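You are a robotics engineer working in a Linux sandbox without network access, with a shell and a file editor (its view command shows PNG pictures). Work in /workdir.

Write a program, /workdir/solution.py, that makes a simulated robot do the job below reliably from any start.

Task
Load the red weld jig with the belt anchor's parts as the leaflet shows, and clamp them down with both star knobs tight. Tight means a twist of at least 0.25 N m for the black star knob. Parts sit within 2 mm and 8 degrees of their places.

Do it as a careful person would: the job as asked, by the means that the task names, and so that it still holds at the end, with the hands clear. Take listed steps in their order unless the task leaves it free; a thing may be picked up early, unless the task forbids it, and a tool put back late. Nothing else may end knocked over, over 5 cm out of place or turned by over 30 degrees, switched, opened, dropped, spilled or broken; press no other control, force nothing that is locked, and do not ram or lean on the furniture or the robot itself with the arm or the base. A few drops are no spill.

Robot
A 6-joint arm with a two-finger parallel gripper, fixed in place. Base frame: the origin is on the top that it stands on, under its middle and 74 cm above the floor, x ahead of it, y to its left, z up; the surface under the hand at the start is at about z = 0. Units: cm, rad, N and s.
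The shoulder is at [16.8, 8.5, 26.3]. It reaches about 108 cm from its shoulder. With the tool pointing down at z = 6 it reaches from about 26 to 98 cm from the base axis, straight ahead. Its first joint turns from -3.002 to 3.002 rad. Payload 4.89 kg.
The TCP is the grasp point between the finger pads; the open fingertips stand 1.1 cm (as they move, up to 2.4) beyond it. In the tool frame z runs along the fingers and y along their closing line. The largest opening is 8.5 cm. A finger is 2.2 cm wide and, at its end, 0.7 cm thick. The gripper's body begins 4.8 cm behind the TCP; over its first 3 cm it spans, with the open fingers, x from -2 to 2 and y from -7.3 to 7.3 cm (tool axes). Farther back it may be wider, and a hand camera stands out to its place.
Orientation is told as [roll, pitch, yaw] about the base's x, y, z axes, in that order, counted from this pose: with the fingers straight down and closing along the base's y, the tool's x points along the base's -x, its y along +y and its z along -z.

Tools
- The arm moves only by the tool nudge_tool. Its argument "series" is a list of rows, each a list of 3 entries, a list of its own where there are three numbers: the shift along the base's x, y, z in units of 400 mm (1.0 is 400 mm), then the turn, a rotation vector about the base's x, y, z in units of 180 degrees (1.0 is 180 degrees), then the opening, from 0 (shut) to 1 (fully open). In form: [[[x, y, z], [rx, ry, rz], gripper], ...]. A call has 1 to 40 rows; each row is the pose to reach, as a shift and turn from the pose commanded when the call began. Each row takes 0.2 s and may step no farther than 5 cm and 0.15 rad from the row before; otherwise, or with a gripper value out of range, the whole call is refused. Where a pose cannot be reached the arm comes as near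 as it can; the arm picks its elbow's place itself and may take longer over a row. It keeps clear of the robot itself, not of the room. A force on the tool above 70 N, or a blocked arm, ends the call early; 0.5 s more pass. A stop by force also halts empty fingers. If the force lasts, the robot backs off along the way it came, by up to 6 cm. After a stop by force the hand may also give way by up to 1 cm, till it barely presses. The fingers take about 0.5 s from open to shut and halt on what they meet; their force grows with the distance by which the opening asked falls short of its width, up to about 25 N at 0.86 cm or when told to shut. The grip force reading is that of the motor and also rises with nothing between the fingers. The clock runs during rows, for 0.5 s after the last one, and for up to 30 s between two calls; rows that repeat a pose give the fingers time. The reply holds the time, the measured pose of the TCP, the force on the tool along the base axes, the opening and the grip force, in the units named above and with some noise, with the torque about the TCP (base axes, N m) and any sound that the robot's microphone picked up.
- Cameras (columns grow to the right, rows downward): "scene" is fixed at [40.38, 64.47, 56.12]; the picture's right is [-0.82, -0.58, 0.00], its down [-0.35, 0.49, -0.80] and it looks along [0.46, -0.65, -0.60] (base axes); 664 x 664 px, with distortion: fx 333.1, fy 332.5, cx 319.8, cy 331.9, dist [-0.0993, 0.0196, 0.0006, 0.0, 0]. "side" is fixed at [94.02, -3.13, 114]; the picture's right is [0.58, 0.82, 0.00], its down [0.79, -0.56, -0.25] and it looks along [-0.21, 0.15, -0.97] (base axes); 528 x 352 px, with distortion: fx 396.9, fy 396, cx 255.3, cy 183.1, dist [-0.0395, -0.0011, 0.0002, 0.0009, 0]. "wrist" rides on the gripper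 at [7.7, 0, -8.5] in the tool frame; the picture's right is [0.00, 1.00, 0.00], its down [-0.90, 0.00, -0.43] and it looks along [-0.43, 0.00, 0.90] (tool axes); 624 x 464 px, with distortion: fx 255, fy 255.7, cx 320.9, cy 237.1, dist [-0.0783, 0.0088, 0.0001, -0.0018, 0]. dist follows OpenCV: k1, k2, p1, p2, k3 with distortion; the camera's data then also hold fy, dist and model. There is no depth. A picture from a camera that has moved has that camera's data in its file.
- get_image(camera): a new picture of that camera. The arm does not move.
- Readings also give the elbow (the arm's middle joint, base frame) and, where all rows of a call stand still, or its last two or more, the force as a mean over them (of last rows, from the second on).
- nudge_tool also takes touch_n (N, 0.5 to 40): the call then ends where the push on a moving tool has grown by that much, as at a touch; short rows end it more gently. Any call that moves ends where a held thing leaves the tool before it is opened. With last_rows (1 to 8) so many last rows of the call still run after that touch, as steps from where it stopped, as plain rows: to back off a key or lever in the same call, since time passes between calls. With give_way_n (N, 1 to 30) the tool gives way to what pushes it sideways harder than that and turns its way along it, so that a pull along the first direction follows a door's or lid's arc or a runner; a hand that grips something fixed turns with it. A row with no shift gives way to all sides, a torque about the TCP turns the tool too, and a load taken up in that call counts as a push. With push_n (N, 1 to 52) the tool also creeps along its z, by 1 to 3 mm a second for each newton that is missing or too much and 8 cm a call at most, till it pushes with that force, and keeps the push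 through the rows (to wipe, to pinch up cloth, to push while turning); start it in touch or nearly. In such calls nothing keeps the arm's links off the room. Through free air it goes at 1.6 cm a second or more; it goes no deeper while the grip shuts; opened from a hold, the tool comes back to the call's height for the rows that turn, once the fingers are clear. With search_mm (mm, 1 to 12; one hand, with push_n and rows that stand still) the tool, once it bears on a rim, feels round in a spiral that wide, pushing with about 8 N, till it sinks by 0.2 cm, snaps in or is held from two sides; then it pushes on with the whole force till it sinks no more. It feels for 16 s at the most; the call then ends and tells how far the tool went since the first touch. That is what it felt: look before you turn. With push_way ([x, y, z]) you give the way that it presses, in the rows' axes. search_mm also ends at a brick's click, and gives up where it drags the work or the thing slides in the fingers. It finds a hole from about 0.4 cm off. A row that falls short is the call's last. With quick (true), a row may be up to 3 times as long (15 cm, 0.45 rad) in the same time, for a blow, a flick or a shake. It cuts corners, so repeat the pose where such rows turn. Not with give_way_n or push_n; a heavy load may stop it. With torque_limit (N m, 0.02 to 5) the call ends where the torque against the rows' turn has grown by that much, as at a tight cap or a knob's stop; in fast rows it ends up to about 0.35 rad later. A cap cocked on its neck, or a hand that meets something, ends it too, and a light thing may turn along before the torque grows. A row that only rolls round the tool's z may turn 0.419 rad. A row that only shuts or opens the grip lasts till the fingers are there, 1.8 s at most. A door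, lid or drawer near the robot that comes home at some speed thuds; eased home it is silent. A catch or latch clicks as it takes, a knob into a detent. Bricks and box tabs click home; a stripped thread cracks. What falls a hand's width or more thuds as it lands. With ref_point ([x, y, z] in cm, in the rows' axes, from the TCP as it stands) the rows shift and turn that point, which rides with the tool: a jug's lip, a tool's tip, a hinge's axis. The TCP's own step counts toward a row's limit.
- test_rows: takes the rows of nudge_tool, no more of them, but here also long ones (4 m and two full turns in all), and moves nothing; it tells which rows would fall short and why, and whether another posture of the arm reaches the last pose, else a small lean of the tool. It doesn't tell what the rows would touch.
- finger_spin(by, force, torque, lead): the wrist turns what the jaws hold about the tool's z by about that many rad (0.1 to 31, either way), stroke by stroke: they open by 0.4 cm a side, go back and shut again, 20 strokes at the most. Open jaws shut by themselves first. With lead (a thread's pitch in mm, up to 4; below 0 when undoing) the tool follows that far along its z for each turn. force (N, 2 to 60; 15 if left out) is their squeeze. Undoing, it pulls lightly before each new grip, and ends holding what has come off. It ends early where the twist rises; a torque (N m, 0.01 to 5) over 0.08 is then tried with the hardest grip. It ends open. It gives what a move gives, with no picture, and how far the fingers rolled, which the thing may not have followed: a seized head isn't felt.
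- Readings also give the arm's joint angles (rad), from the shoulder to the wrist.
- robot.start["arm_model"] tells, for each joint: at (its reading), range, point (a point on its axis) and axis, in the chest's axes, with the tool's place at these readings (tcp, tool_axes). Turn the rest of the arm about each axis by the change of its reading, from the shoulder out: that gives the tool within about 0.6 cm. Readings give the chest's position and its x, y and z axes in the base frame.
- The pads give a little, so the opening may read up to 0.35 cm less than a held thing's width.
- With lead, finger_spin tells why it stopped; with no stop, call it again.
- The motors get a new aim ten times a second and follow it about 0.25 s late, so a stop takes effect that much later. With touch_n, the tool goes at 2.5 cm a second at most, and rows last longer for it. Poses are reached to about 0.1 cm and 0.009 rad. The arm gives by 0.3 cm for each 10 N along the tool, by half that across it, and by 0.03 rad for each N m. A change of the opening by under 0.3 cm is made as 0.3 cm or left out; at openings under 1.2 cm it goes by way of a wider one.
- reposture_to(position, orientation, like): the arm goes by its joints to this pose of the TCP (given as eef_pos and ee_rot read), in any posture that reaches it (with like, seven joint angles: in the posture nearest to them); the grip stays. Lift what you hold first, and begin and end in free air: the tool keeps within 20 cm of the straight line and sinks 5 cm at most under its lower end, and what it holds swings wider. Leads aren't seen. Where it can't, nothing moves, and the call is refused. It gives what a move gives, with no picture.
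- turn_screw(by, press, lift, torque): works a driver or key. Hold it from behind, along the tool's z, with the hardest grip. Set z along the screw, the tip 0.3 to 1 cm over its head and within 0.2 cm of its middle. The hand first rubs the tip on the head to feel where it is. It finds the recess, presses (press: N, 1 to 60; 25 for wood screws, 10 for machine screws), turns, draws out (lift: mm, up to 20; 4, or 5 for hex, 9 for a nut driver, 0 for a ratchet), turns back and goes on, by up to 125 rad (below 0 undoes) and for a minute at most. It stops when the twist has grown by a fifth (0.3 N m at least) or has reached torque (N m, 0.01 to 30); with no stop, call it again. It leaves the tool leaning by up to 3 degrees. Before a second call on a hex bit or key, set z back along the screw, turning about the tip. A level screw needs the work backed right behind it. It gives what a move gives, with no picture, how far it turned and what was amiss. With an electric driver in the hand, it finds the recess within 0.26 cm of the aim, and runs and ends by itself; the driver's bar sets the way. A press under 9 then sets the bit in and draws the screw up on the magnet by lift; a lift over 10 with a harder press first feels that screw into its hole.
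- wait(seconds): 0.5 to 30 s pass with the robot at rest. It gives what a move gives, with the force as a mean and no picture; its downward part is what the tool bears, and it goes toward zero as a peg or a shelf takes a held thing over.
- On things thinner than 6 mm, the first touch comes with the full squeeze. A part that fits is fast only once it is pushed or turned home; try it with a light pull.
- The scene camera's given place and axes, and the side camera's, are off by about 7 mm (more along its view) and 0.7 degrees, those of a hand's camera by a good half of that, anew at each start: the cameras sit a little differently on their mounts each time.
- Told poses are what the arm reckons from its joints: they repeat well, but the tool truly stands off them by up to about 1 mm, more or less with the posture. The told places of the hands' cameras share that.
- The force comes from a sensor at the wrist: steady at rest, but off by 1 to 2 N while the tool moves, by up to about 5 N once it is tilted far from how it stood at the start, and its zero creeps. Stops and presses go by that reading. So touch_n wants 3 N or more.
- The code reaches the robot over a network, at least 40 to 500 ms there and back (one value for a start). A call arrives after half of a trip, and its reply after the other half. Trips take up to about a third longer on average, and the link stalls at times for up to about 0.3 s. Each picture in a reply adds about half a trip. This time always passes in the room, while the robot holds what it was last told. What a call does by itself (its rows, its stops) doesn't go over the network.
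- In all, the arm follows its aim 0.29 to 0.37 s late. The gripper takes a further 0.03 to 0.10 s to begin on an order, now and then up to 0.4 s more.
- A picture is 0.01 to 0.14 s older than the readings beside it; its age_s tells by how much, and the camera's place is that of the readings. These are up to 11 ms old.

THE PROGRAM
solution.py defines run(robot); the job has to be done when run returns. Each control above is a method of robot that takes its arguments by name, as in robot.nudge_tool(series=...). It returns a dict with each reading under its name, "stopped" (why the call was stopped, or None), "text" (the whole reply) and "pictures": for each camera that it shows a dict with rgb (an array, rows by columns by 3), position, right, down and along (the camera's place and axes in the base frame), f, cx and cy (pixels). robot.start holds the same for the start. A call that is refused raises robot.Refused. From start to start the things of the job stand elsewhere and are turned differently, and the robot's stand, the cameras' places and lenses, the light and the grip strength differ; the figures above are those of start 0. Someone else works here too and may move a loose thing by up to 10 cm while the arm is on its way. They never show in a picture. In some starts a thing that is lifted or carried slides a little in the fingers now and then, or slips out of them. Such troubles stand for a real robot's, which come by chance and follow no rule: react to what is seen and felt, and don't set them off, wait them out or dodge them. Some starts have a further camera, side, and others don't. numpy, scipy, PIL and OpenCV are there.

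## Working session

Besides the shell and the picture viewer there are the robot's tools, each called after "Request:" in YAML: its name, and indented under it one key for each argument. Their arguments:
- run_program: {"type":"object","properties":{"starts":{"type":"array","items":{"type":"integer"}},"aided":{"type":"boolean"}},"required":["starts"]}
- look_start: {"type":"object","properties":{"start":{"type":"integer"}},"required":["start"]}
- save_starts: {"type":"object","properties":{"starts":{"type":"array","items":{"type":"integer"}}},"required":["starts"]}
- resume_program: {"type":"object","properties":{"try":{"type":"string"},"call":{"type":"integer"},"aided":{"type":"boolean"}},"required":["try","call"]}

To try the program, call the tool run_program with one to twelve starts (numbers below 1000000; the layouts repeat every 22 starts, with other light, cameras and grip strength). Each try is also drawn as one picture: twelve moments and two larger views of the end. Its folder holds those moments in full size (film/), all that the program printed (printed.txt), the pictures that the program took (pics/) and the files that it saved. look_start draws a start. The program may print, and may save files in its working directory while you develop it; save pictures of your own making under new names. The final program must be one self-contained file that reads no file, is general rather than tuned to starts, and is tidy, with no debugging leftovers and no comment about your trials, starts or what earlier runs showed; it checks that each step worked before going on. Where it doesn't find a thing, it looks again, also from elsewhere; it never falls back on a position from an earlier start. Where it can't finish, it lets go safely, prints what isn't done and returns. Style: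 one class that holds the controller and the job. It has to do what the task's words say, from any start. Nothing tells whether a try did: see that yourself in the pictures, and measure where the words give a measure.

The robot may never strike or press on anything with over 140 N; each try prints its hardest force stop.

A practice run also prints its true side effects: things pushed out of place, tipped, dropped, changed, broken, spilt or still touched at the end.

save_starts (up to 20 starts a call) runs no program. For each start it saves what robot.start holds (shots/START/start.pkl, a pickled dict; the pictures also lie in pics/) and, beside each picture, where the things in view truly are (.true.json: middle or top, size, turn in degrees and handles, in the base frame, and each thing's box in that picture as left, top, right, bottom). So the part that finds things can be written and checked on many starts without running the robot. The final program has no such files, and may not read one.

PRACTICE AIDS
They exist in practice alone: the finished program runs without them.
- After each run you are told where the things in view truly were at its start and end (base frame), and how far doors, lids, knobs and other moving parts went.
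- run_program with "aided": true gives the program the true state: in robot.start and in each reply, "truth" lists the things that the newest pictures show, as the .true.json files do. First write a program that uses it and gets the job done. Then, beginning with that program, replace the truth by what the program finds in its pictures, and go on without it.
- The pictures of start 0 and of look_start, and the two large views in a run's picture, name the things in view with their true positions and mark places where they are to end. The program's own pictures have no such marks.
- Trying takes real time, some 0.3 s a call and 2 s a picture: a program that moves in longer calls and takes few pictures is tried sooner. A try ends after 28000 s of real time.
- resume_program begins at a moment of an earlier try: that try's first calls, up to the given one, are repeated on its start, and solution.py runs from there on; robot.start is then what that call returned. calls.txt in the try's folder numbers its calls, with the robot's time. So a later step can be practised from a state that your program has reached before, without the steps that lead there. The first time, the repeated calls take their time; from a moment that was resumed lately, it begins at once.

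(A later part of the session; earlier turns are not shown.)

Request:
run_program:
  starts: [0,1,2,3,4,5,6,7,8,9,10]

```text
start 0: the program ran to its end; ended at 58 s after 27 calls; force stops 0; side effects: none; picture: runs/008_start0/film.png
truly, at the start (base frame, cm): long channel middle [76.2, 7.5, 1.4], turned 43.0 degrees; deep doubler middle [40.2, 10.6, 2.1], turned 37.0 degrees; shallow closing plate middle [75.6, 55.5, 0.7], turned 85.0 degrees; copper backing block middle [48.5, 8.0, 0.7], turned 38.0 degrees; black bulkhead middle [47.6, -18.4, 2.0], turned -25.0 degrees; gold angle bracket middle [52.1, 0.5, 2.0], turned -57.0 degrees; crush tube middle [37.5, -7.1, 2.0], turned 176.0 degrees; square weld nut middle [25.3, 11.4, 0.4], turned -98.0 degrees; square weld nut middle [50.7, 22.1, 0.4], turned 168.0 degrees; yellow strap clamp middle [56.0, -9.4, 0.7], turned -40.0 degrees; copper backing block middle [80.7, 30.3, 0.7], turned -59.0 degrees; black bulkhead middle [94.0, 31.2, 2.0], turned -18.0 degrees; gold angle bracket middle [87.9, 58.2, 2.0], turned -150.0 degrees; crush tube middle [85.3, 23.2, 2.0], turned 111.0 degrees; square weld nut middle [88.2, 19.5, 0.4], turned 166.0 degrees; square weld nut middle [91.5, 25.4, 0.4], turned 71.0 degrees
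truly, at the end (base frame, cm): long channel middle [76.2, 7.5, 1.4], turned 43.0 degrees; deep doubler middle [40.2, 10.6, 2.1], turned 37.0 degrees; shallow closing plate middle [75.6, 55.5, 0.7], turned 85.0 degrees; copper backing block middle [48.5, 8.0, 0.7], turned 38.0 degrees; black bulkhead middle [47.6, -18.4, 2.0], turned -25.0 degrees; gold angle bracket middle [52.1, 0.5, 2.0], turned -57.0 degrees; crush tube middle [37.5, -7.1, 2.0], turned 176.0 degrees; square weld nut middle [25.3, 11.4, 0.4], turned -98.0 degrees; square weld nut middle [50.7, 22.1, 0.4], turned 168.0 degrees; yellow strap clamp middle [56.0, -9.4, 0.7], turned -40.0 degrees; copper backing block middle [80.7, 30.3, 0.7], turned -59.0 degrees; black bulkhead middle [94.0, 31.2, 2.0], turned -18.0 degrees; gold angle bracket middle [87.9, 58.2, 2.0], turned -150.0 degrees; crush tube middle [85.3, 23.2, 2.0], turned 111.0 degrees; square weld nut middle [88.2, 19.5, 0.4], turned 166.0 degrees; square weld nut middle [91.5, 25.4, 0.4], turned 71.0 degrees
[ 0.1569798 -0.2575755] True
cal [ 0.04 -0.21 -0.83] [0.     0.0039 0.0021] [64.06 20.91] 0.8
SHORT stopped in row 11: the arm was blocked (upper arm on something outside); the commanded pose is now the measured one [32.76140707  4.21949865 27.52799032] t: 28.8
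eef_pos: [35.11, 3.71, 28.23]
ee_rot: [0.002, 0.138, 1.705]
ft_force: [-0.2, -0.1, 0.5]
ft_torque: [0.02, -0.04, -0.01]
finger_gap: 8.51
finger_force: 0.0
joint angles: [-0.232, -0.522, 0.0, 2.386, 1.913, 1.7, -1.939]
elbow: [-14.41, 5.5, 63.12]
joints allow a turn about the tool's z of: [4.887, -1.047]
the upper arm leant on something, up to 102 N
chest position: [0.0, 0.0, 26.27]
chest axes: [[1.0, 0.0, 0.0], [0.0, 1.0, 0.0], [0.0, 0.0, 1.0]]
hardest press of base, trunk or arm so far: 99 N
stops so far: 1
stopped in row 11: the arm was blocked (upper arm on something outside); the commanded pose is now the measured one

start 1: the program ran to its end; ended at 46 s after 27 calls; force stops 0; side effects: none; picture: runs/008_start1/film.png
truly, at the start (base frame, cm): long channel middle [63.4, 1.5, 1.4], turned 40.0 degrees; deep doubler middle [21.4, 7.0, 2.1], turned -25.0 degrees; shallow closing plate middle [63.0, 45.1, 0.7], turned -97.0 degrees; copper backing block middle [31.0, 12.4, 0.7], turned -119.0 degrees; black bulkhead middle [50.0, -12.3, 2.0], turned -117.0 degrees; gold angle bracket middle [31.1, -3.1, 2.0], turned -13.0 degrees; crush tube middle [19.0, -4.5, 2.0], turned -116.0 degrees; square weld nut middle [33.1, -12.6, 0.5], turned 132.0 degrees; square weld nut middle [45.5, -23.0, 0.5], turned -168.0 degrees; yellow strap clamp middle [22.7, -19.6, 0.7], turned -176.0 degrees; copper backing block middle [69.2, 36.5, 0.7], turned 57.0 degrees; black bulkhead middle [43.1, 25.0, 2.0], turned 44.0 degrees; gold angle bracket middle [79.8, 36.4, 2.0], turned 168.0 degrees; crush tube middle [78.0, 22.8, 2.0], turned -153.0 degrees; square weld nut middle [71.1, 23.4, 0.5], turned -104.0 degrees; square weld nut middle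 [49.7, 35.3, 0.5], turned -108.0 degrees
truly, at the end (base frame, cm): long channel middle [63.4, 1.5, 1.4], turned 40.0 degrees; deep doubler middle [21.4, 7.0, 2.1], turned -25.0 degrees; shallow closing plate middle [63.0, 45.1, 0.7], turned -97.0 degrees; copper backing block middle [31.0, 12.4, 0.7], turned -119.0 degrees; black bulkhead middle [50.0, -12.3, 2.0], turned -117.0 degrees; gold angle bracket middle [31.1, -3.1, 2.0], turned -13.0 degrees; crush tube middle [19.0, -4.5, 2.0], turned -116.0 degrees; square weld nut middle [33.1, -12.6, 0.5], turned 132.0 degrees; square weld nut middle [45.5, -23.0, 0.5], turned -168.0 degrees; yellow strap clamp middle [22.7, -19.6, 0.7], turned -176.0 degrees; copper backing block middle [69.2, 36.5, 0.7], turned 57.0 degrees; black bulkhead middle [43.1, 25.0, 2.0], turned 44.0 degrees; gold angle bracket middle [79.8, 36.4, 2.0], turned 168.0 degrees; crush tube middle [78.0, 22.8, 2.0], turned -153.0 degrees; square weld nut middle [71.1, 23.4, 0.5], turned -104.0 degrees; square weld nut middle [49.7, 35.3, 0.5], turned -108.0 degrees
[ 0.1250701  -0.20273876] True
cal [-0.18 -0.16 -0.19] [ 0.0016 -0.0024 -0.0008] [49.87 13.88] 0.84
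SHORT stopped in row 14: the arm was blocked; the commanded pose is now the measured one [21.73768729 -5.54188761 28.11325634] t: 24.9
eef_pos: [30.59, -5.9, 29.9]
ee_rot: [0.04, 0.092, 0.778]
ft_force: [0.1, 0.7, 0.0]
ft_torque: [-0.12, 0.03, 0.01]
finger_gap: 8.53
finger_force: 0.0
joint angles: [-0.696, -0.625, 0.0, 2.356, 1.682, 1.658, -1.471]
elbow: [-12.6, 16.5, 60.8]
joints allow a turn about the tool's z of: [4.538, -1.571]
the upper arm leant on something, up to 40 N
chest position: [0.0, -0.01, 26.29]
chest axes: [[1.0, 0.0, 0.0], [0.0, 1.0, 0.0], [0.0, 0.0, 1.0]]
stops so far: 1
stopped in row 14: the arm was blocked; the commanded pose is now the measured one

start 2: the program ran to its end; ended at 50 s after 27 calls; force stops 0; side effects: none; picture: runs/008_start2/film.png
truly, at the start (base frame, cm): long channel middle [76.1, -17.6, 1.4], turned 132.0 degrees; deep doubler middle [76.3, -48.8, 2.1], turned -105.0 degrees; shallow closing plate middle [26.0, -13.8, 0.8], turned -82.0 degrees; copper backing block middle [96.3, -38.3, 0.7], turned -111.0 degrees; black bulkhead middle [82.1, -62.7, 2.0], turned -28.0 degrees; gold angle bracket middle [99.6, -47.3, 2.0], turned 30.0 degrees; crush tube middle [57.9, -40.0, 2.0], turned 1.0 degrees; square weld nut middle [86.9, -52.7, 0.5], turned 145.0 degrees; square weld nut middle [67.1, -46.9, 0.5], turned -139.0 degrees; yellow strap clamp middle [85.2, -37.0, 0.7], turned -8.0 degrees; copper backing block middle [51.6, -0.5, 0.7], turned -143.0 degrees; black bulkhead middle [41.4, -16.8, 2.0], turned -113.0 degrees; gold angle bracket middle [33.9, -2.3, 2.0], turned -77.0 degrees; crush tube middle [40.6, -6.8, 2.0], turned -8.0 degrees; square weld nut middle [54.5, -36.5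, 0.5], turned -150.0 degrees; square weld nut middle [44.9, -10.2, 0.5], turned 52.0 degrees
truly, at the end (base frame, cm): long channel middle [76.1, -17.6, 1.4], turned 132.0 degrees; deep doubler middle [76.3, -48.8, 2.1], turned -105.0 degrees; shallow closing plate middle [26.0, -13.8, 0.8], turned -82.0 degrees; copper backing block middle [96.3, -38.3, 0.7], turned -111.0 degrees; black bulkhead middle [82.1, -62.7, 2.0], turned -28.0 degrees; gold angle bracket middle [99.6, -47.3, 2.0], turned 30.0 degrees; crush tube middle [57.9, -40.0, 2.0], turned 1.0 degrees; square weld nut middle [86.9, -52.7, 0.5], turned 145.0 degrees; square weld nut middle [67.1, -46.9, 0.5], turned -139.0 degrees; yellow strap clamp middle [85.2, -37.0, 0.7], turned -8.0 degrees; copper backing block middle [51.6, -0.5, 0.7], turned -143.0 degrees; black bulkhead middle [41.4, -16.8, 2.0], turned -113.0 degrees; gold angle bracket middle [33.9, -2.3, 2.0], turned -77.0 degrees; crush tube middle [40.6, -6.8, 2.0], turned -8.0 degrees; square weld nut middle [54.5, -36.5, 0.5], turned -150.0 degrees; square weld nut middle [44.9, -10.2, 0.5], turned 52.0 degrees
[ 0.13778782 -0.22144604] True
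cal [-0.47 -0.07  0.12] [-0.0012 -0.004   0.    ] [ 60.32 -24.37] 0.86

start 3: the program ran to its end; ended at 54 s after 27 calls; force stops 0; side effects: none; picture: runs/008_start3/film.png
truly, at the start (base frame, cm): long channel middle [77.4, 14.5, 1.4], turned -133.0 degrees; deep doubler middle [47.7, -2.8, 2.1], turned -18.0 degrees; shallow closing plate middle [70.9, 39.9, 0.7], turned 147.0 degrees; copper backing block middle [40.2, 8.2, 0.7], turned -86.0 degrees; black bulkhead middle [45.4, 19.6, 2.0], turned -155.0 degrees; gold angle bracket middle [29.1, 8.8, 2.0], turned -64.0 degrees; crush tube middle [55.1, 31.5, 2.0], turned -161.0 degrees; square weld nut middle [36.1, -4.2, 0.4], turned 62.0 degrees; square weld nut middle [46.5, 12.6, 0.4], turned -33.0 degrees; yellow strap clamp middle [57.3, -11.9, 0.7], turned -141.0 degrees; copper backing block middle [84.2, 40.8, 0.7], turned 133.0 degrees; black bulkhead middle [96.0, 32.5, 2.0], turned -17.0 degrees; gold angle bracket middle [93.5, 42.4, 2.0], turned -60.0 degrees; crush tube middle [82.2, 7.7, 2.0], turned 69.0 degrees; square weld nut middle [102.3, 42.1, 0.4], turned 55.0 degrees; square weld nut middle [59.8, 34.7, 0.4], turned 55.0 degrees
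truly, at the end (base frame, cm): long channel middle [77.4, 14.5, 1.4], turned -133.0 degrees; deep doubler middle [47.7, -2.8, 2.1], turned -18.0 degrees; shallow closing plate middle [70.9, 39.9, 0.7], turned 147.0 degrees; copper backing block middle [40.2, 8.2, 0.7], turned -86.0 degrees; black bulkhead middle [45.4, 19.6, 2.0], turned -155.0 degrees; gold angle bracket middle [29.1, 8.8, 2.0], turned -64.0 degrees; crush tube middle [55.1, 31.5, 2.0], turned -161.0 degrees; square weld nut middle [36.1, -4.2, 0.4], turned 62.0 degrees; square weld nut middle [46.5, 12.6, 0.4], turned -33.0 degrees; yellow strap clamp middle [57.3, -11.9, 0.7], turned -141.0 degrees; copper backing block middle [84.2, 40.8, 0.7], turned 133.0 degrees; black bulkhead middle [96.0, 32.5, 2.0], turned -17.0 degrees; gold angle bracket middle [93.5, 42.4, 2.0], turned -60.0 degrees; crush tube middle [82.2, 7.7, 2.0], turned 69.0 degrees; square weld nut middle [102.3, 42.1, 0.4], turned 55.0 degrees; square weld nut middle [59.8, 34.7, 0.4], turned 55.0 degrees
SHORT None [17.61 34.6  55.  ] t: 1.6
eef_pos: [19.44, 36.86, 38.13]
ee_rot: [0.0, -0.004, 0.002]
ft_force: [-0.7, -0.2, -0.8]
ft_torque: [0.01, -0.1, -0.01]
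finger_gap: 8.52
finger_force: 0.0
joint angles: [0.874, -0.288, 0.0, 1.979, 1.693, 1.573, 0.871]
elbow: [-2.32, -8.79, 66.99]
out of reach, approached as far as the arm can: row 4 (row 4: the arm would meet the robot's body; short by 4.1 cm and 0.0 rad)
joints allow a turn about the tool's z of: [2.094, -3.84]
chest position: [0.0, 0.01, 26.25]
chest axes: [[1.0, 0.0, 0.0], [0.0, 1.0, 0.0], [0.0, 0.0, 1.0]]
[ 0.124928   -0.23062468] True
cal [ 0.07  0.01 -0.05] [-0.0012 -0.0012  0.    ] [64.13 20.79] 0.81
SHORT stopped in row 11: the arm was blocked (upper arm on something outside); the commanded pose is now the measured one [32.78264976  3.40962752 28.1893638 ] t: 27.0
eef_pos: [35.41, 3.12, 28.86]
ee_rot: [-0.002, 0.135, 1.721]
ft_force: [-0.2, -0.1, -0.1]
ft_torque: [0.01, -0.01, 0.0]
finger_gap: 8.52
finger_force: 0.0
joint angles: [-0.255, -0.527, 0.0, 2.374, 1.902, 1.695, -1.979]
elbow: [-14.5, 6.09, 63.01]
joints allow a turn about the tool's z of: [4.887, -1.047]
the upper arm leant on something, up to 102 N
chest position: [0.0, 0.01, 26.25]
chest axes: [[1.0, 0.0, 0.0], [0.0, 1.0, 0.0], [0.0, 0.0, 1.0]]
hardest press of base, trunk or arm so far: 99 N
stops so far: 1
stopped in row 11: the arm was blocked (upper arm on something outside); the commanded pose is now the measured one

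start 4: the program ran to its end; ended at 54 s after 27 calls; force stops 0; side effects: none; picture: runs/008_start4/film.png
truly, at the start (base frame, cm): long channel middle [74.1, -16.4, 1.4], turned 138.0 degrees; deep doubler middle [99.7, -45.7, 2.1], turned 94.0 degrees; shallow closing plate middle [24.5, -21.6, 0.8], turned 38.0 degrees; copper backing block middle [93.1, -33.0, 0.7], turned 31.0 degrees; black bulkhead middle [72.6, -47.1, 2.0], turned -120.0 degrees; gold angle bracket middle [79.8, -54.8, 2.0], turned -49.0 degrees; crush tube middle [77.3, -9.7, 2.0], turned -5.0 degrees; square weld nut middle [68.6, -43.5, 0.5], turned -98.0 degrees; square weld nut middle [73.4, -59.7, 0.5], turned -141.0 degrees; yellow strap clamp middle [80.8, -38.3, 0.7], turned -116.0 degrees; copper backing block middle [54.7, 8.1, 0.7], turned -47.0 degrees; black bulkhead middle [44.8, -3.0, 2.0], turned 148.0 degrees; gold angle bracket middle [39.3, -10.4, 2.0], turned -141.0 degrees; crush tube middle [36.4, 11.0, 2.0], turned 150.0 degrees; square weld nut middle [29.4, -4.7, 0.5], turned 25.0 degrees; square weld nut middle [42.6, -16.6, 0.5], turned -88.0 degrees
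truly, at the end (base frame, cm): long channel middle [74.1, -16.4, 1.4], turned 138.0 degrees; deep doubler middle [99.7, -45.7, 2.1], turned 94.0 degrees; shallow closing plate middle [24.5, -21.6, 0.8], turned 38.0 degrees; copper backing block middle [93.1, -33.0, 0.7], turned 31.0 degrees; black bulkhead middle [72.6, -47.1, 2.0], turned -120.0 degrees; gold angle bracket middle [79.8, -54.8, 2.0], turned -49.0 degrees; crush tube middle [77.3, -9.7, 2.0], turned -5.0 degrees; square weld nut middle [68.6, -43.5, 0.5], turned -98.0 degrees; square weld nut middle [73.4, -59.7, 0.5], turned -141.0 degrees; yellow strap clamp middle [80.8, -38.3, 0.7], turned -116.0 degrees; copper backing block middle [54.7, 8.1, 0.7], turned -47.0 degrees; black bulkhead middle [44.8, -3.0, 2.0], turned 148.0 degrees; gold angle bracket middle [39.3, -10.4, 2.0], turned -141.0 degrees; crush tube middle [36.4, 11.0, 2.0], turned 150.0 degrees; square weld nut middle [29.4, -4.7, 0.5], turned 25.0 degrees; square weld nut middle [42.6, -16.6, 0.5], turned -88.0 degrees
[ 0.16814709 -0.24072361] True
no view [ 61.31533174 -24.29443683   2.        ]
cal [ 0.41 -0.42  0.8 ] [-0.0028 -0.0011 -0.0019] [ 60.57 -24.44] 0.82

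start 5: the program ran to its end; ended at 46 s after 27 calls; force stops 0; side effects: none; picture: runs/008_start5/film.png
truly, at the start (base frame, cm): long channel middle [75.9, -15.8, 1.4], turned 132.0 degrees; deep doubler middle [73.4, -45.6, 2.1], turned -91.0 degrees; shallow closing plate middle [39.3, -15.6, 0.8], turned 29.0 degrees; copper backing block middle [90.9, -33.8, 0.7], turned 127.0 degrees; black bulkhead middle [69.5, -61.2, 2.0], turned -22.0 degrees; gold angle bracket middle [86.7, -40.4, 2.0], turned 112.0 degrees; crush tube middle [91.7, -50.5, 2.0], turned 33.0 degrees; square weld nut middle [80.6, -30.6, 0.5], turned 167.0 degrees; square weld nut middle [81.8, -35.2, 0.5], turned -35.0 degrees; yellow strap clamp middle [101.1, -44.2, 0.7], turned 113.0 degrees; copper backing block middle [31.5, -10.9, 0.7], turned 46.0 degrees; black bulkhead middle [38.5, 4.0, 2.0], turned 168.0 degrees; gold angle bracket middle [44.0, -27.1, 2.0], turned -106.0 degrees; crush tube middle [47.1, 2.1, 2.0], turned 160.0 degrees; square weld nut middle [41.6, 17.7, 0.5], turned -93.0 degrees; square weld nut middle [52.3, 12.2, 0.5], turned -27.0 degrees
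truly, at the end (base frame, cm): long channel middle [75.9, -15.8, 1.4], turned 132.0 degrees; deep doubler middle [73.4, -45.6, 2.1], turned -91.0 degrees; shallow closing plate middle [39.3, -15.6, 0.8], turned 29.0 degrees; copper backing block middle [90.9, -33.8, 0.7], turned 127.0 degrees; black bulkhead middle [69.5, -61.2, 2.0], turned -22.0 degrees; gold angle bracket middle [86.7, -40.4, 2.0], turned 112.0 degrees; crush tube middle [91.7, -50.5, 2.0], turned 33.0 degrees; square weld nut middle [80.6, -30.6, 0.5], turned 167.0 degrees; square weld nut middle [81.8, -35.2, 0.5], turned -35.0 degrees; yellow strap clamp middle [101.1, -44.2, 0.7], turned 113.0 degrees; copper backing block middle [31.5, -10.9, 0.7], turned 46.0 degrees; black bulkhead middle [38.5, 4.0, 2.0], turned 168.0 degrees; gold angle bracket middle [44.0, -27.1, 2.0], turned -106.0 degrees; crush tube middle [47.1, 2.1, 2.0], turned 160.0 degrees; square weld nut middle [41.6, 17.7, 0.5], turned -93.0 degrees; square weld nut middle [52.3, 12.2, 0.5], turned -27.0 degrees
[ 0.16005445 -0.21866131] True
no view [ 61.10116251 -24.13359951   2.        ]
cal [ 0.34  0.   -0.08] [-0.0016  0.0038  0.0008] [ 60.46 -24.29] 0.81

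start 6: the program ran to its end; ended at 48 s after 27 calls; force stops 0; side effects: none; picture: runs/008_start6/film.png
truly, at the start (base frame, cm): long channel middle [73.7, 8.1, 1.4], turned 43.0 degrees; deep doubler middle [40.5, 6.0, 2.1], turned 30.0 degrees; shallow closing plate middle [73.1, 52.6, 0.7], turned -139.0 degrees; copper backing block middle [59.5, -7.7, 0.7], turned -25.0 degrees; black bulkhead middle [46.3, -5.9, 2.0], turned 6.0 degrees; gold angle bracket middle [54.6, 2.6, 2.0], turned -30.0 degrees; crush tube middle [56.9, 32.5, 2.0], turned 80.0 degrees; square weld nut middle [32.9, -0.6, 0.4], turned -54.0 degrees; square weld nut middle [35.6, -6.0, 0.4], turned 77.0 degrees; yellow strap clamp middle [36.4, -15.7, 0.7], turned -3.0 degrees; copper backing block middle [68.0, 40.3, 0.7], turned 34.0 degrees; black bulkhead middle [86.1, 33.2, 2.0], turned 129.0 degrees; gold angle bracket middle [82.5, 50.9, 2.0], turned -32.0 degrees; crush tube middle [101.0, 38.3, 2.0], turned -34.0 degrees; square weld nut middle [84.4, 44.6, 0.4], turned 91.0 degrees; square weld nut middle [80.6, 61.4, 0.4], turned -58.0 degrees
truly, at the end (base frame, cm): long channel middle [73.7, 8.1, 1.4], turned 43.0 degrees; deep doubler middle [40.5, 6.0, 2.1], turned 30.0 degrees; shallow closing plate middle [73.1, 52.6, 0.7], turned -139.0 degrees; copper backing block middle [59.5, -7.7, 0.7], turned -25.0 degrees; black bulkhead middle [46.3, -5.9, 2.0], turned 6.0 degrees; gold angle bracket middle [54.6, 2.6, 2.0], turned -30.0 degrees; crush tube middle [56.9, 32.5, 2.0], turned 80.0 degrees; square weld nut middle [32.9, -0.6, 0.4], turned -54.0 degrees; square weld nut middle [35.6, -6.0, 0.4], turned 77.0 degrees;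 yellow strap clamp middle [36.4, -15.7, 0.7], turned -3.0 degrees; copper backing block middle [68.0, 40.3, 0.7], turned 34.0 degrees; black bulkhead middle [86.1, 33.2, 2.0], turned 129.0 degrees; gold angle bracket middle [82.5, 50.9, 2.0], turned -32.0 degrees; crush tube middle [101.0, 38.3, 2.0], turned -34.0 degrees; square weld nut middle [84.4, 44.6, 0.4], turned 91.0 degrees; square weld nut middle [80.6, 61.4, 0.4], turned -58.0 degrees
[ 0.22616625 -0.26635265] True
cal [-0.03  0.03  0.36] [0.0049 0.0048 0.0017] [63.94 20.96] 0.81
SHORT stopped in row 11: the arm was blocked (upper arm on something outside); the commanded pose is now the measured one [32.72604956  4.0062839  28.57157505] t: 23.5
eef_pos: [35.32, 3.62, 29.38]
ee_rot: [0.004, 0.131, 1.714]
ft_force: [-0.2, -0.1, -0.6]
ft_torque: [0.01, -0.05, 0.0]
finger_gap: 8.51
finger_force: 0.1
joint angles: [-0.239, -0.527, 0.0, 2.358, 1.878, 1.693, -1.957]
elbow: [-14.59, 5.68, 63.01]
joints allow a turn about the tool's z of: [4.887, -1.047]
the upper arm leant on something, up to 86 N
chest position: [-0.0, -0.01, 26.27]
chest axes: [[1.0, 0.0, 0.0], [0.0, 1.0, 0.0], [0.0, 0.0, 1.0]]
hardest press of base, trunk or arm so far: 80 N
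stops so far: 1
stopped in row 11: the arm was blocked (upper arm on something outside); the commanded pose is now the measured one

start 7: the program ran to its end; ended at 48 s after 27 calls; force stops 0; side effects: none; picture: runs/008_start7/film.png
truly, at the start (base frame, cm): long channel middle [67.6, 13.7, 1.4], turned 42.0 degrees; deep doubler middle [23.0, -0.9, 2.1], turned 148.0 degrees; shallow closing plate middle [60.5, 65.8, 0.8], turned 36.0 degrees; copper backing block middle [30.1, -10.4, 0.7], turned -139.0 degrees; black bulkhead middle [43.1, -12.6, 2.0], turned -40.0 degrees; gold angle bracket middle [34.5, -0.2, 2.0], turned -25.0 degrees; crush tube middle [51.9, 3.3, 2.0], turned -179.0 degrees; square weld nut middle [36.8, 18.4, 0.5], turned -69.0 degrees; square weld nut middle [47.2, -3.3, 0.5], turned -135.0 degrees; yellow strap clamp middle [45.4, 8.4, 0.7], turned 48.0 degrees; copper backing block middle [72.7, 43.3, 0.7], turned -2.0 degrees; black bulkhead middle [87.2, 31.4, 2.0], turned -47.0 degrees; gold angle bracket middle [82.5, 38.4, 2.0], turned 125.0 degrees; crush tube middle [62.5, 56.2, 2.0], turned 132.0 degrees; square weld nut middle [80.6, 26.5, 0.5], turned 104.0 degrees; square weld nut middle [70.5, 25.2, 0.5], turned -51.0 degrees
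truly, at the end (base frame, cm): long channel middle [67.6, 13.7, 1.4], turned 42.0 degrees; deep doubler middle [23.0, -0.9, 2.1], turned 148.0 degrees; shallow closing plate middle [60.5, 65.8, 0.8], turned 36.0 degrees; copper backing block middle [30.1, -10.4, 0.7], turned -139.0 degrees; black bulkhead middle [43.1, -12.6, 2.0], turned -40.0 degrees; gold angle bracket middle [34.5, -0.2, 2.0], turned -25.0 degrees; crush tube middle [51.9, 3.3, 2.0], turned -179.0 degrees; square weld nut middle [36.8, 18.4, 0.5], turned -69.0 degrees; square weld nut middle [47.2, -3.3, 0.5], turned -135.0 degrees; yellow strap clamp middle [45.4, 8.4, 0.7], turned 48.0 degrees; copper backing block middle [72.7, 43.3, 0.7], turned -2.0 degrees; black bulkhead middle [87.2, 31.4, 2.0], turned -47.0 degrees; gold angle bracket middle [82.5, 38.4, 2.0], turned 125.0 degrees; crush tube middle [62.5, 56.2, 2.0], turned 132.0 degrees; square weld nut middle [80.6, 26.5, 0.5], turned 104.0 degrees; square weld nut middle [70.5, 25.2, 0.5], turned -51.0 degrees
[ 0.09934807 -0.17360258] True
cal [-0.27  0.14  0.37] [-0.0035  0.0033  0.0008] [56.86 27.95] 0.82
SHORT stopped in row 11: the arm was blocked (upper arm on something outside); the commanded pose is now the measured one [25.56019932 10.12204792 28.53786052] t: 26.0
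eef_pos: [28.61, 11.31, 29.29]
ee_rot: [0.007, 0.12, 1.756]
ft_force: [0.8, 0.1, 0.3]
ft_torque: [0.01, 0.12, 0.02]
finger_gap: 8.51
finger_force: 0.1
joint angles: [0.038, -0.654, 0.0, 2.4, 1.758, 1.693, -1.719]
elbow: [-19.89, -0.29, 60.0]
joints allow a turn about the tool's z of: [4.712, -1.222]
the upper arm leant on something, up to 70 N
chest position: [0.01, -0.02, 26.3]
chest axes: [[1.0, 0.0001, -0.0005], [-0.0001, 1.0, 0.0009], [0.0005, -0.0009, 1.0]]
hardest press of base, trunk or arm so far: 56 N
stops so far: 1
stopped in row 11: the arm was blocked (upper arm on something outside); the commanded pose is now the measured one

start 8: the program ran to its end; ended at 58 s after 27 calls; force stops 0; side effects: none; picture: runs/008_start8/film.png
truly, at the start (base frame, cm): long channel middle [47.7, -55.9, 1.4], turned 87.0 degrees; deep doubler middle [18.2, -77.0, 2.1], turned -146.0 degrees; shallow closing plate middle [24.8, -32.9, 0.8], turned 90.0 degrees; copper backing block middle [18.1, -97.1, 0.7], turned 152.0 degrees; black bulkhead middle [26.7, -94.8, 2.0], turned 69.0 degrees; gold angle bracket middle [37.1, -79.3, 2.0], turned 88.0 degrees; crush tube middle [38.8, -86.6, 2.0], turned 39.0 degrees; square weld nut middle [17.1, -63.8, 0.5], turned 32.0 degrees; square weld nut middle [41.7, -58.4, 0.5], turned 76.0 degrees; yellow strap clamp middle [35.1, -97.9, 0.7], turned 120.0 degrees; copper backing block middle [32.4, -31.8, 0.7], turned 58.0 degrees; black bulkhead middle [26.3, -20.7, 2.0], turned 49.0 degrees; gold angle bracket middle [39.7, -13.3, 2.0], turned -20.0 degrees; crush tube middle [15.1, -36.1, 2.0], turned -68.0 degrees; square weld nut middle [19.4, -41.6, 0.5], turned -22.0 degrees; square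 weld nut middle [32.2, -11.5, 0.5], turned 171.0 degrees
truly, at the end (base frame, cm): long channel middle [47.7, -55.9, 1.4], turned 87.0 degrees; deep doubler middle [18.2, -77.0, 2.1], turned -146.0 degrees; shallow closing plate middle [24.8, -32.9, 0.8], turned 90.0 degrees; copper backing block middle [18.1, -97.1, 0.7], turned 152.0 degrees; black bulkhead middle [26.7, -94.8, 2.0], turned 69.0 degrees; gold angle bracket middle [37.1, -79.3, 2.0], turned 88.0 degrees; crush tube middle [38.8, -86.6, 2.0], turned 39.0 degrees; square weld nut middle [17.1, -63.8, 0.5], turned 32.0 degrees; square weld nut middle [41.7, -58.4, 0.5], turned 76.0 degrees; yellow strap clamp middle [35.1, -97.9, 0.7], turned 120.0 degrees; copper backing block middle [32.4, -31.8, 0.7], turned 58.0 degrees; black bulkhead middle [26.3, -20.7, 2.0], turned 49.0 degrees; gold angle bracket middle [39.7, -13.3, 2.0], turned -20.0 degrees; crush tube middle [15.1, -36.1, 2.0], turned -68.0 degrees; square weld nut middle [19.4, -41.6, 0.5], turned -22.0 degrees; square weld nut middle [32.2, -11.5, 0.5], turned 171.0 degrees
[ 0.1678729 -0.3052001] True
cal [ 0.04  0.03 -0.42] [-0.0056 -0.0058 -0.0039] [ 30.5  -54.93] 0.83

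start 9: the program ran to its end; ended at 59 s after 27 calls; force stops 0; side effects: none; picture: runs/008_start9/film.png
truly, at the start (base frame, cm): long channel middle [64.2, -42.2, 1.4], turned 7.0 degrees; deep doubler middle [37.9, -14.7, 2.1], turned -17.0 degrees; shallow closing plate middle [86.0, -19.2, 0.8], turned -106.0 degrees; copper backing block middle [20.9, -16.0, 0.7], turned -132.0 degrees; black bulkhead middle [40.8, -31.9, 2.0], turned -147.0 degrees; gold angle bracket middle [33.2, -26.7, 2.0], turned 42.0 degrees; crush tube middle [44.9, -44.8, 2.0], turned -168.0 degrees; square weld nut middle [47.6, -12.7, 0.5], turned -15.0 degrees; square weld nut middle [22.5, -23.7, 0.5], turned -112.0 degrees; yellow strap clamp middle [22.5, -37.2, 0.7], turned -172.0 degrees; copper backing block middle [61.1, -12.4, 0.7], turned -3.0 degrees; black bulkhead middle [93.4, -37.5, 2.0], turned -22.0 degrees; gold angle bracket middle [100.3, -21.6, 2.0], turned -53.0 degrees; crush tube middle [70.8, -11.6, 2.0], turned -20.0 degrees; square weld nut middle [90.1, -46.9, 0.5], turned 157.0 degrees; square weld nut middle [92.6, -22.3, 0.5], turned 61.0 degrees
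truly, at the end (base frame, cm): long channel middle [64.2, -42.2, 1.4], turned 7.0 degrees; deep doubler middle [37.9, -14.7, 2.1], turned -17.0 degrees; shallow closing plate middle [86.0, -19.2, 0.8], turned -106.0 degrees; copper backing block middle [20.9, -16.0, 0.7], turned -132.0 degrees; black bulkhead middle [40.8, -31.9, 2.0], turned -147.0 degrees; gold angle bracket middle [33.2, -26.7, 2.0], turned 42.0 degrees; crush tube middle [44.9, -44.8, 2.0], turned -168.0 degrees; square weld nut middle [47.6, -12.7, 0.5], turned -15.0 degrees; square weld nut middle [22.5, -23.7, 0.5], turned -112.0 degrees; yellow strap clamp middle [22.5, -37.2, 0.7], turned -172.0 degrees; copper backing block middle [61.1, -12.4, 0.7], turned -3.0 degrees; black bulkhead middle [93.4, -37.5, 2.0], turned -22.0 degrees; gold angle bracket middle [100.3, -21.6, 2.0], turned -53.0 degrees; crush tube middle [70.8, -11.6, 2.0], turned -20.0 degrees; square weld nut middle [90.1, -46.9, 0.5], turned 157.0 degrees; square weld nut middle [92.6, -22.3, 0.5], turned 61.0 degrees
[ 0.19874644 -0.2683103 ] True
cal [ 0.08 -0.01 -0.34] [0.0033 0.0071 0.004 ] [ 60.01 -25.58] 0.79
SHORT stopped in row 12: the arm was blocked (upper arm on something outside); the commanded pose is now the measured one [ 26.14791843 -15.24381293  27.94866675] t: 30.0
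eef_pos: [28.55, -17.87, 28.88]
ee_rot: [0.002, 0.129, 0.944]
ft_force: [0.0, 0.2, 0.1]
ft_torque: [-0.03, 0.0, -0.01]
finger_gap: 8.51
finger_force: 0.1
joint angles: [-1.045, -0.553, 0.0, 2.384, 1.883, 1.689, -1.993]
elbow: [-4.6, 19.71, 62.5]
joints allow a turn about the tool's z of: [5.061, -1.047]
the upper arm leant on something, up to 110 N
chest position: [-0.01, -0.0, 26.3]
chest axes: [[1.0, 0.0, 0.0], [0.0, 1.0, 0.0], [0.0, 0.0, 1.0]]
hardest press of base, trunk or arm so far: 108 N
stops so far: 1
stopped in row 12: the arm was blocked (upper arm on something outside); the commanded pose is now the measured one

start 10: the program ran to its end; ended at 52 s after 27 calls; force stops 0; side effects: none; picture: runs/008_start10/film.png
truly, at the start (base frame, cm): long channel middle [74.8, 8.2, 1.4], turned 41.0 degrees; deep doubler middle [42.6, 8.6, 2.1], turned -33.0 degrees; shallow closing plate middle [71.6, 42.0, 0.8], turned 26.0 degrees; copper backing block middle [51.0, -11.8, 0.7], turned 52.0 degrees; black bulkhead middle [59.9, -4.5, 2.0], turned 48.0 degrees; gold angle bracket middle [24.0, -8.9, 2.0], turned 176.0 degrees; crush tube middle [40.2, 2.4, 2.0], turned 132.0 degrees; square weld nut middle [53.6, -3.3, 0.5], turned -42.0 degrees; square weld nut middle [41.4, -1.7, 0.5], turned 23.0 degrees; yellow strap clamp middle [48.8, -20.0, 0.7], turned -132.0 degrees; copper backing block middle [78.0, 64.8, 0.7], turned 83.0 degrees; black bulkhead middle [85.5, 35.9, 2.0], turned -56.0 degrees; gold angle bracket middle [84.4, 47.1, 2.0], turned -111.0 degrees; crush tube middle [51.1, 27.9, 2.0], turned -74.0 degrees; square weld nut middle [76.3, 33.2, 0.5], turned -180.0 degrees; square weld nut middle [62.2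, 56.0, 0.5], turned -27.0 degrees
truly, at the end (base frame, cm): long channel middle [74.8, 8.2, 1.4], turned 41.0 degrees; deep doubler middle [42.6, 8.6, 2.1], turned -33.0 degrees; shallow closing plate middle [71.6, 42.0, 0.8], turned 26.0 degrees; copper backing block middle [51.0, -11.8, 0.7], turned 52.0 degrees; black bulkhead middle [59.9, -4.5, 2.0], turned 48.0 degrees; gold angle bracket middle [24.0, -8.9, 2.0], turned 176.0 degrees; crush tube middle [40.2, 2.4, 2.0], turned 132.0 degrees; square weld nut middle [53.6, -3.3, 0.5], turned -42.0 degrees; square weld nut middle [41.4, -1.7, 0.5], turned 23.0 degrees; yellow strap clamp middle [48.8, -20.0, 0.7], turned -132.0 degrees; copper backing block middle [78.0, 64.8, 0.7], turned 83.0 degrees; black bulkhead middle [85.5, 35.9, 2.0], turned -56.0 degrees; gold angle bracket middle [84.4, 47.1, 2.0], turned -111.0 degrees; crush tube middle [51.1, 27.9, 2.0], turned -74.0 degrees; square weld nut middle [76.3, 33.2, 0.5], turned -180.0 degrees; square weld nut middle [62.2, 56.0, 0.5], turned -27.0 degrees
[ 0.15909386 -0.279984  ] True
cal [ 0.34  0.08 -0.31] [-0.0019 -0.0031 -0.0005] [60.4  17.33] 0.85
SHORT stopped in row 11: the arm was blocked (upper arm on something outside); the commanded pose is now the measured one [29.14435312  0.31673863 27.8936768 ] t: 27.1
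eef_pos: [35.8, 0.58, 29.79]
ee_rot: [0.005, 0.116, 1.801]
ft_force: [-0.2, 1.0, 0.5]
ft_torque: [-0.13, -0.05, 0.01]
finger_gap: 8.53
finger_force: 0.1
joint angles: [-0.36, -0.538, 0.0, 2.354, 1.878, 1.669, -2.164]
elbow: [-14.12, 8.29, 62.81]
joints allow a turn about the tool's z of: [5.236, -0.873]
the upper arm leant on something, up to 87 N
chest position: [0.01, -0.0, 26.31]
chest axes: [[1.0, 0.0, 0.0], [0.0, 1.0, 0.0], [0.0, 0.0, 1.0]]
hardest press of base, trunk or arm so far: 82 N
stops so far: 1
stopped in row 11: the arm was blocked (upper arm on something outside); the commanded pose is now the measured one
```

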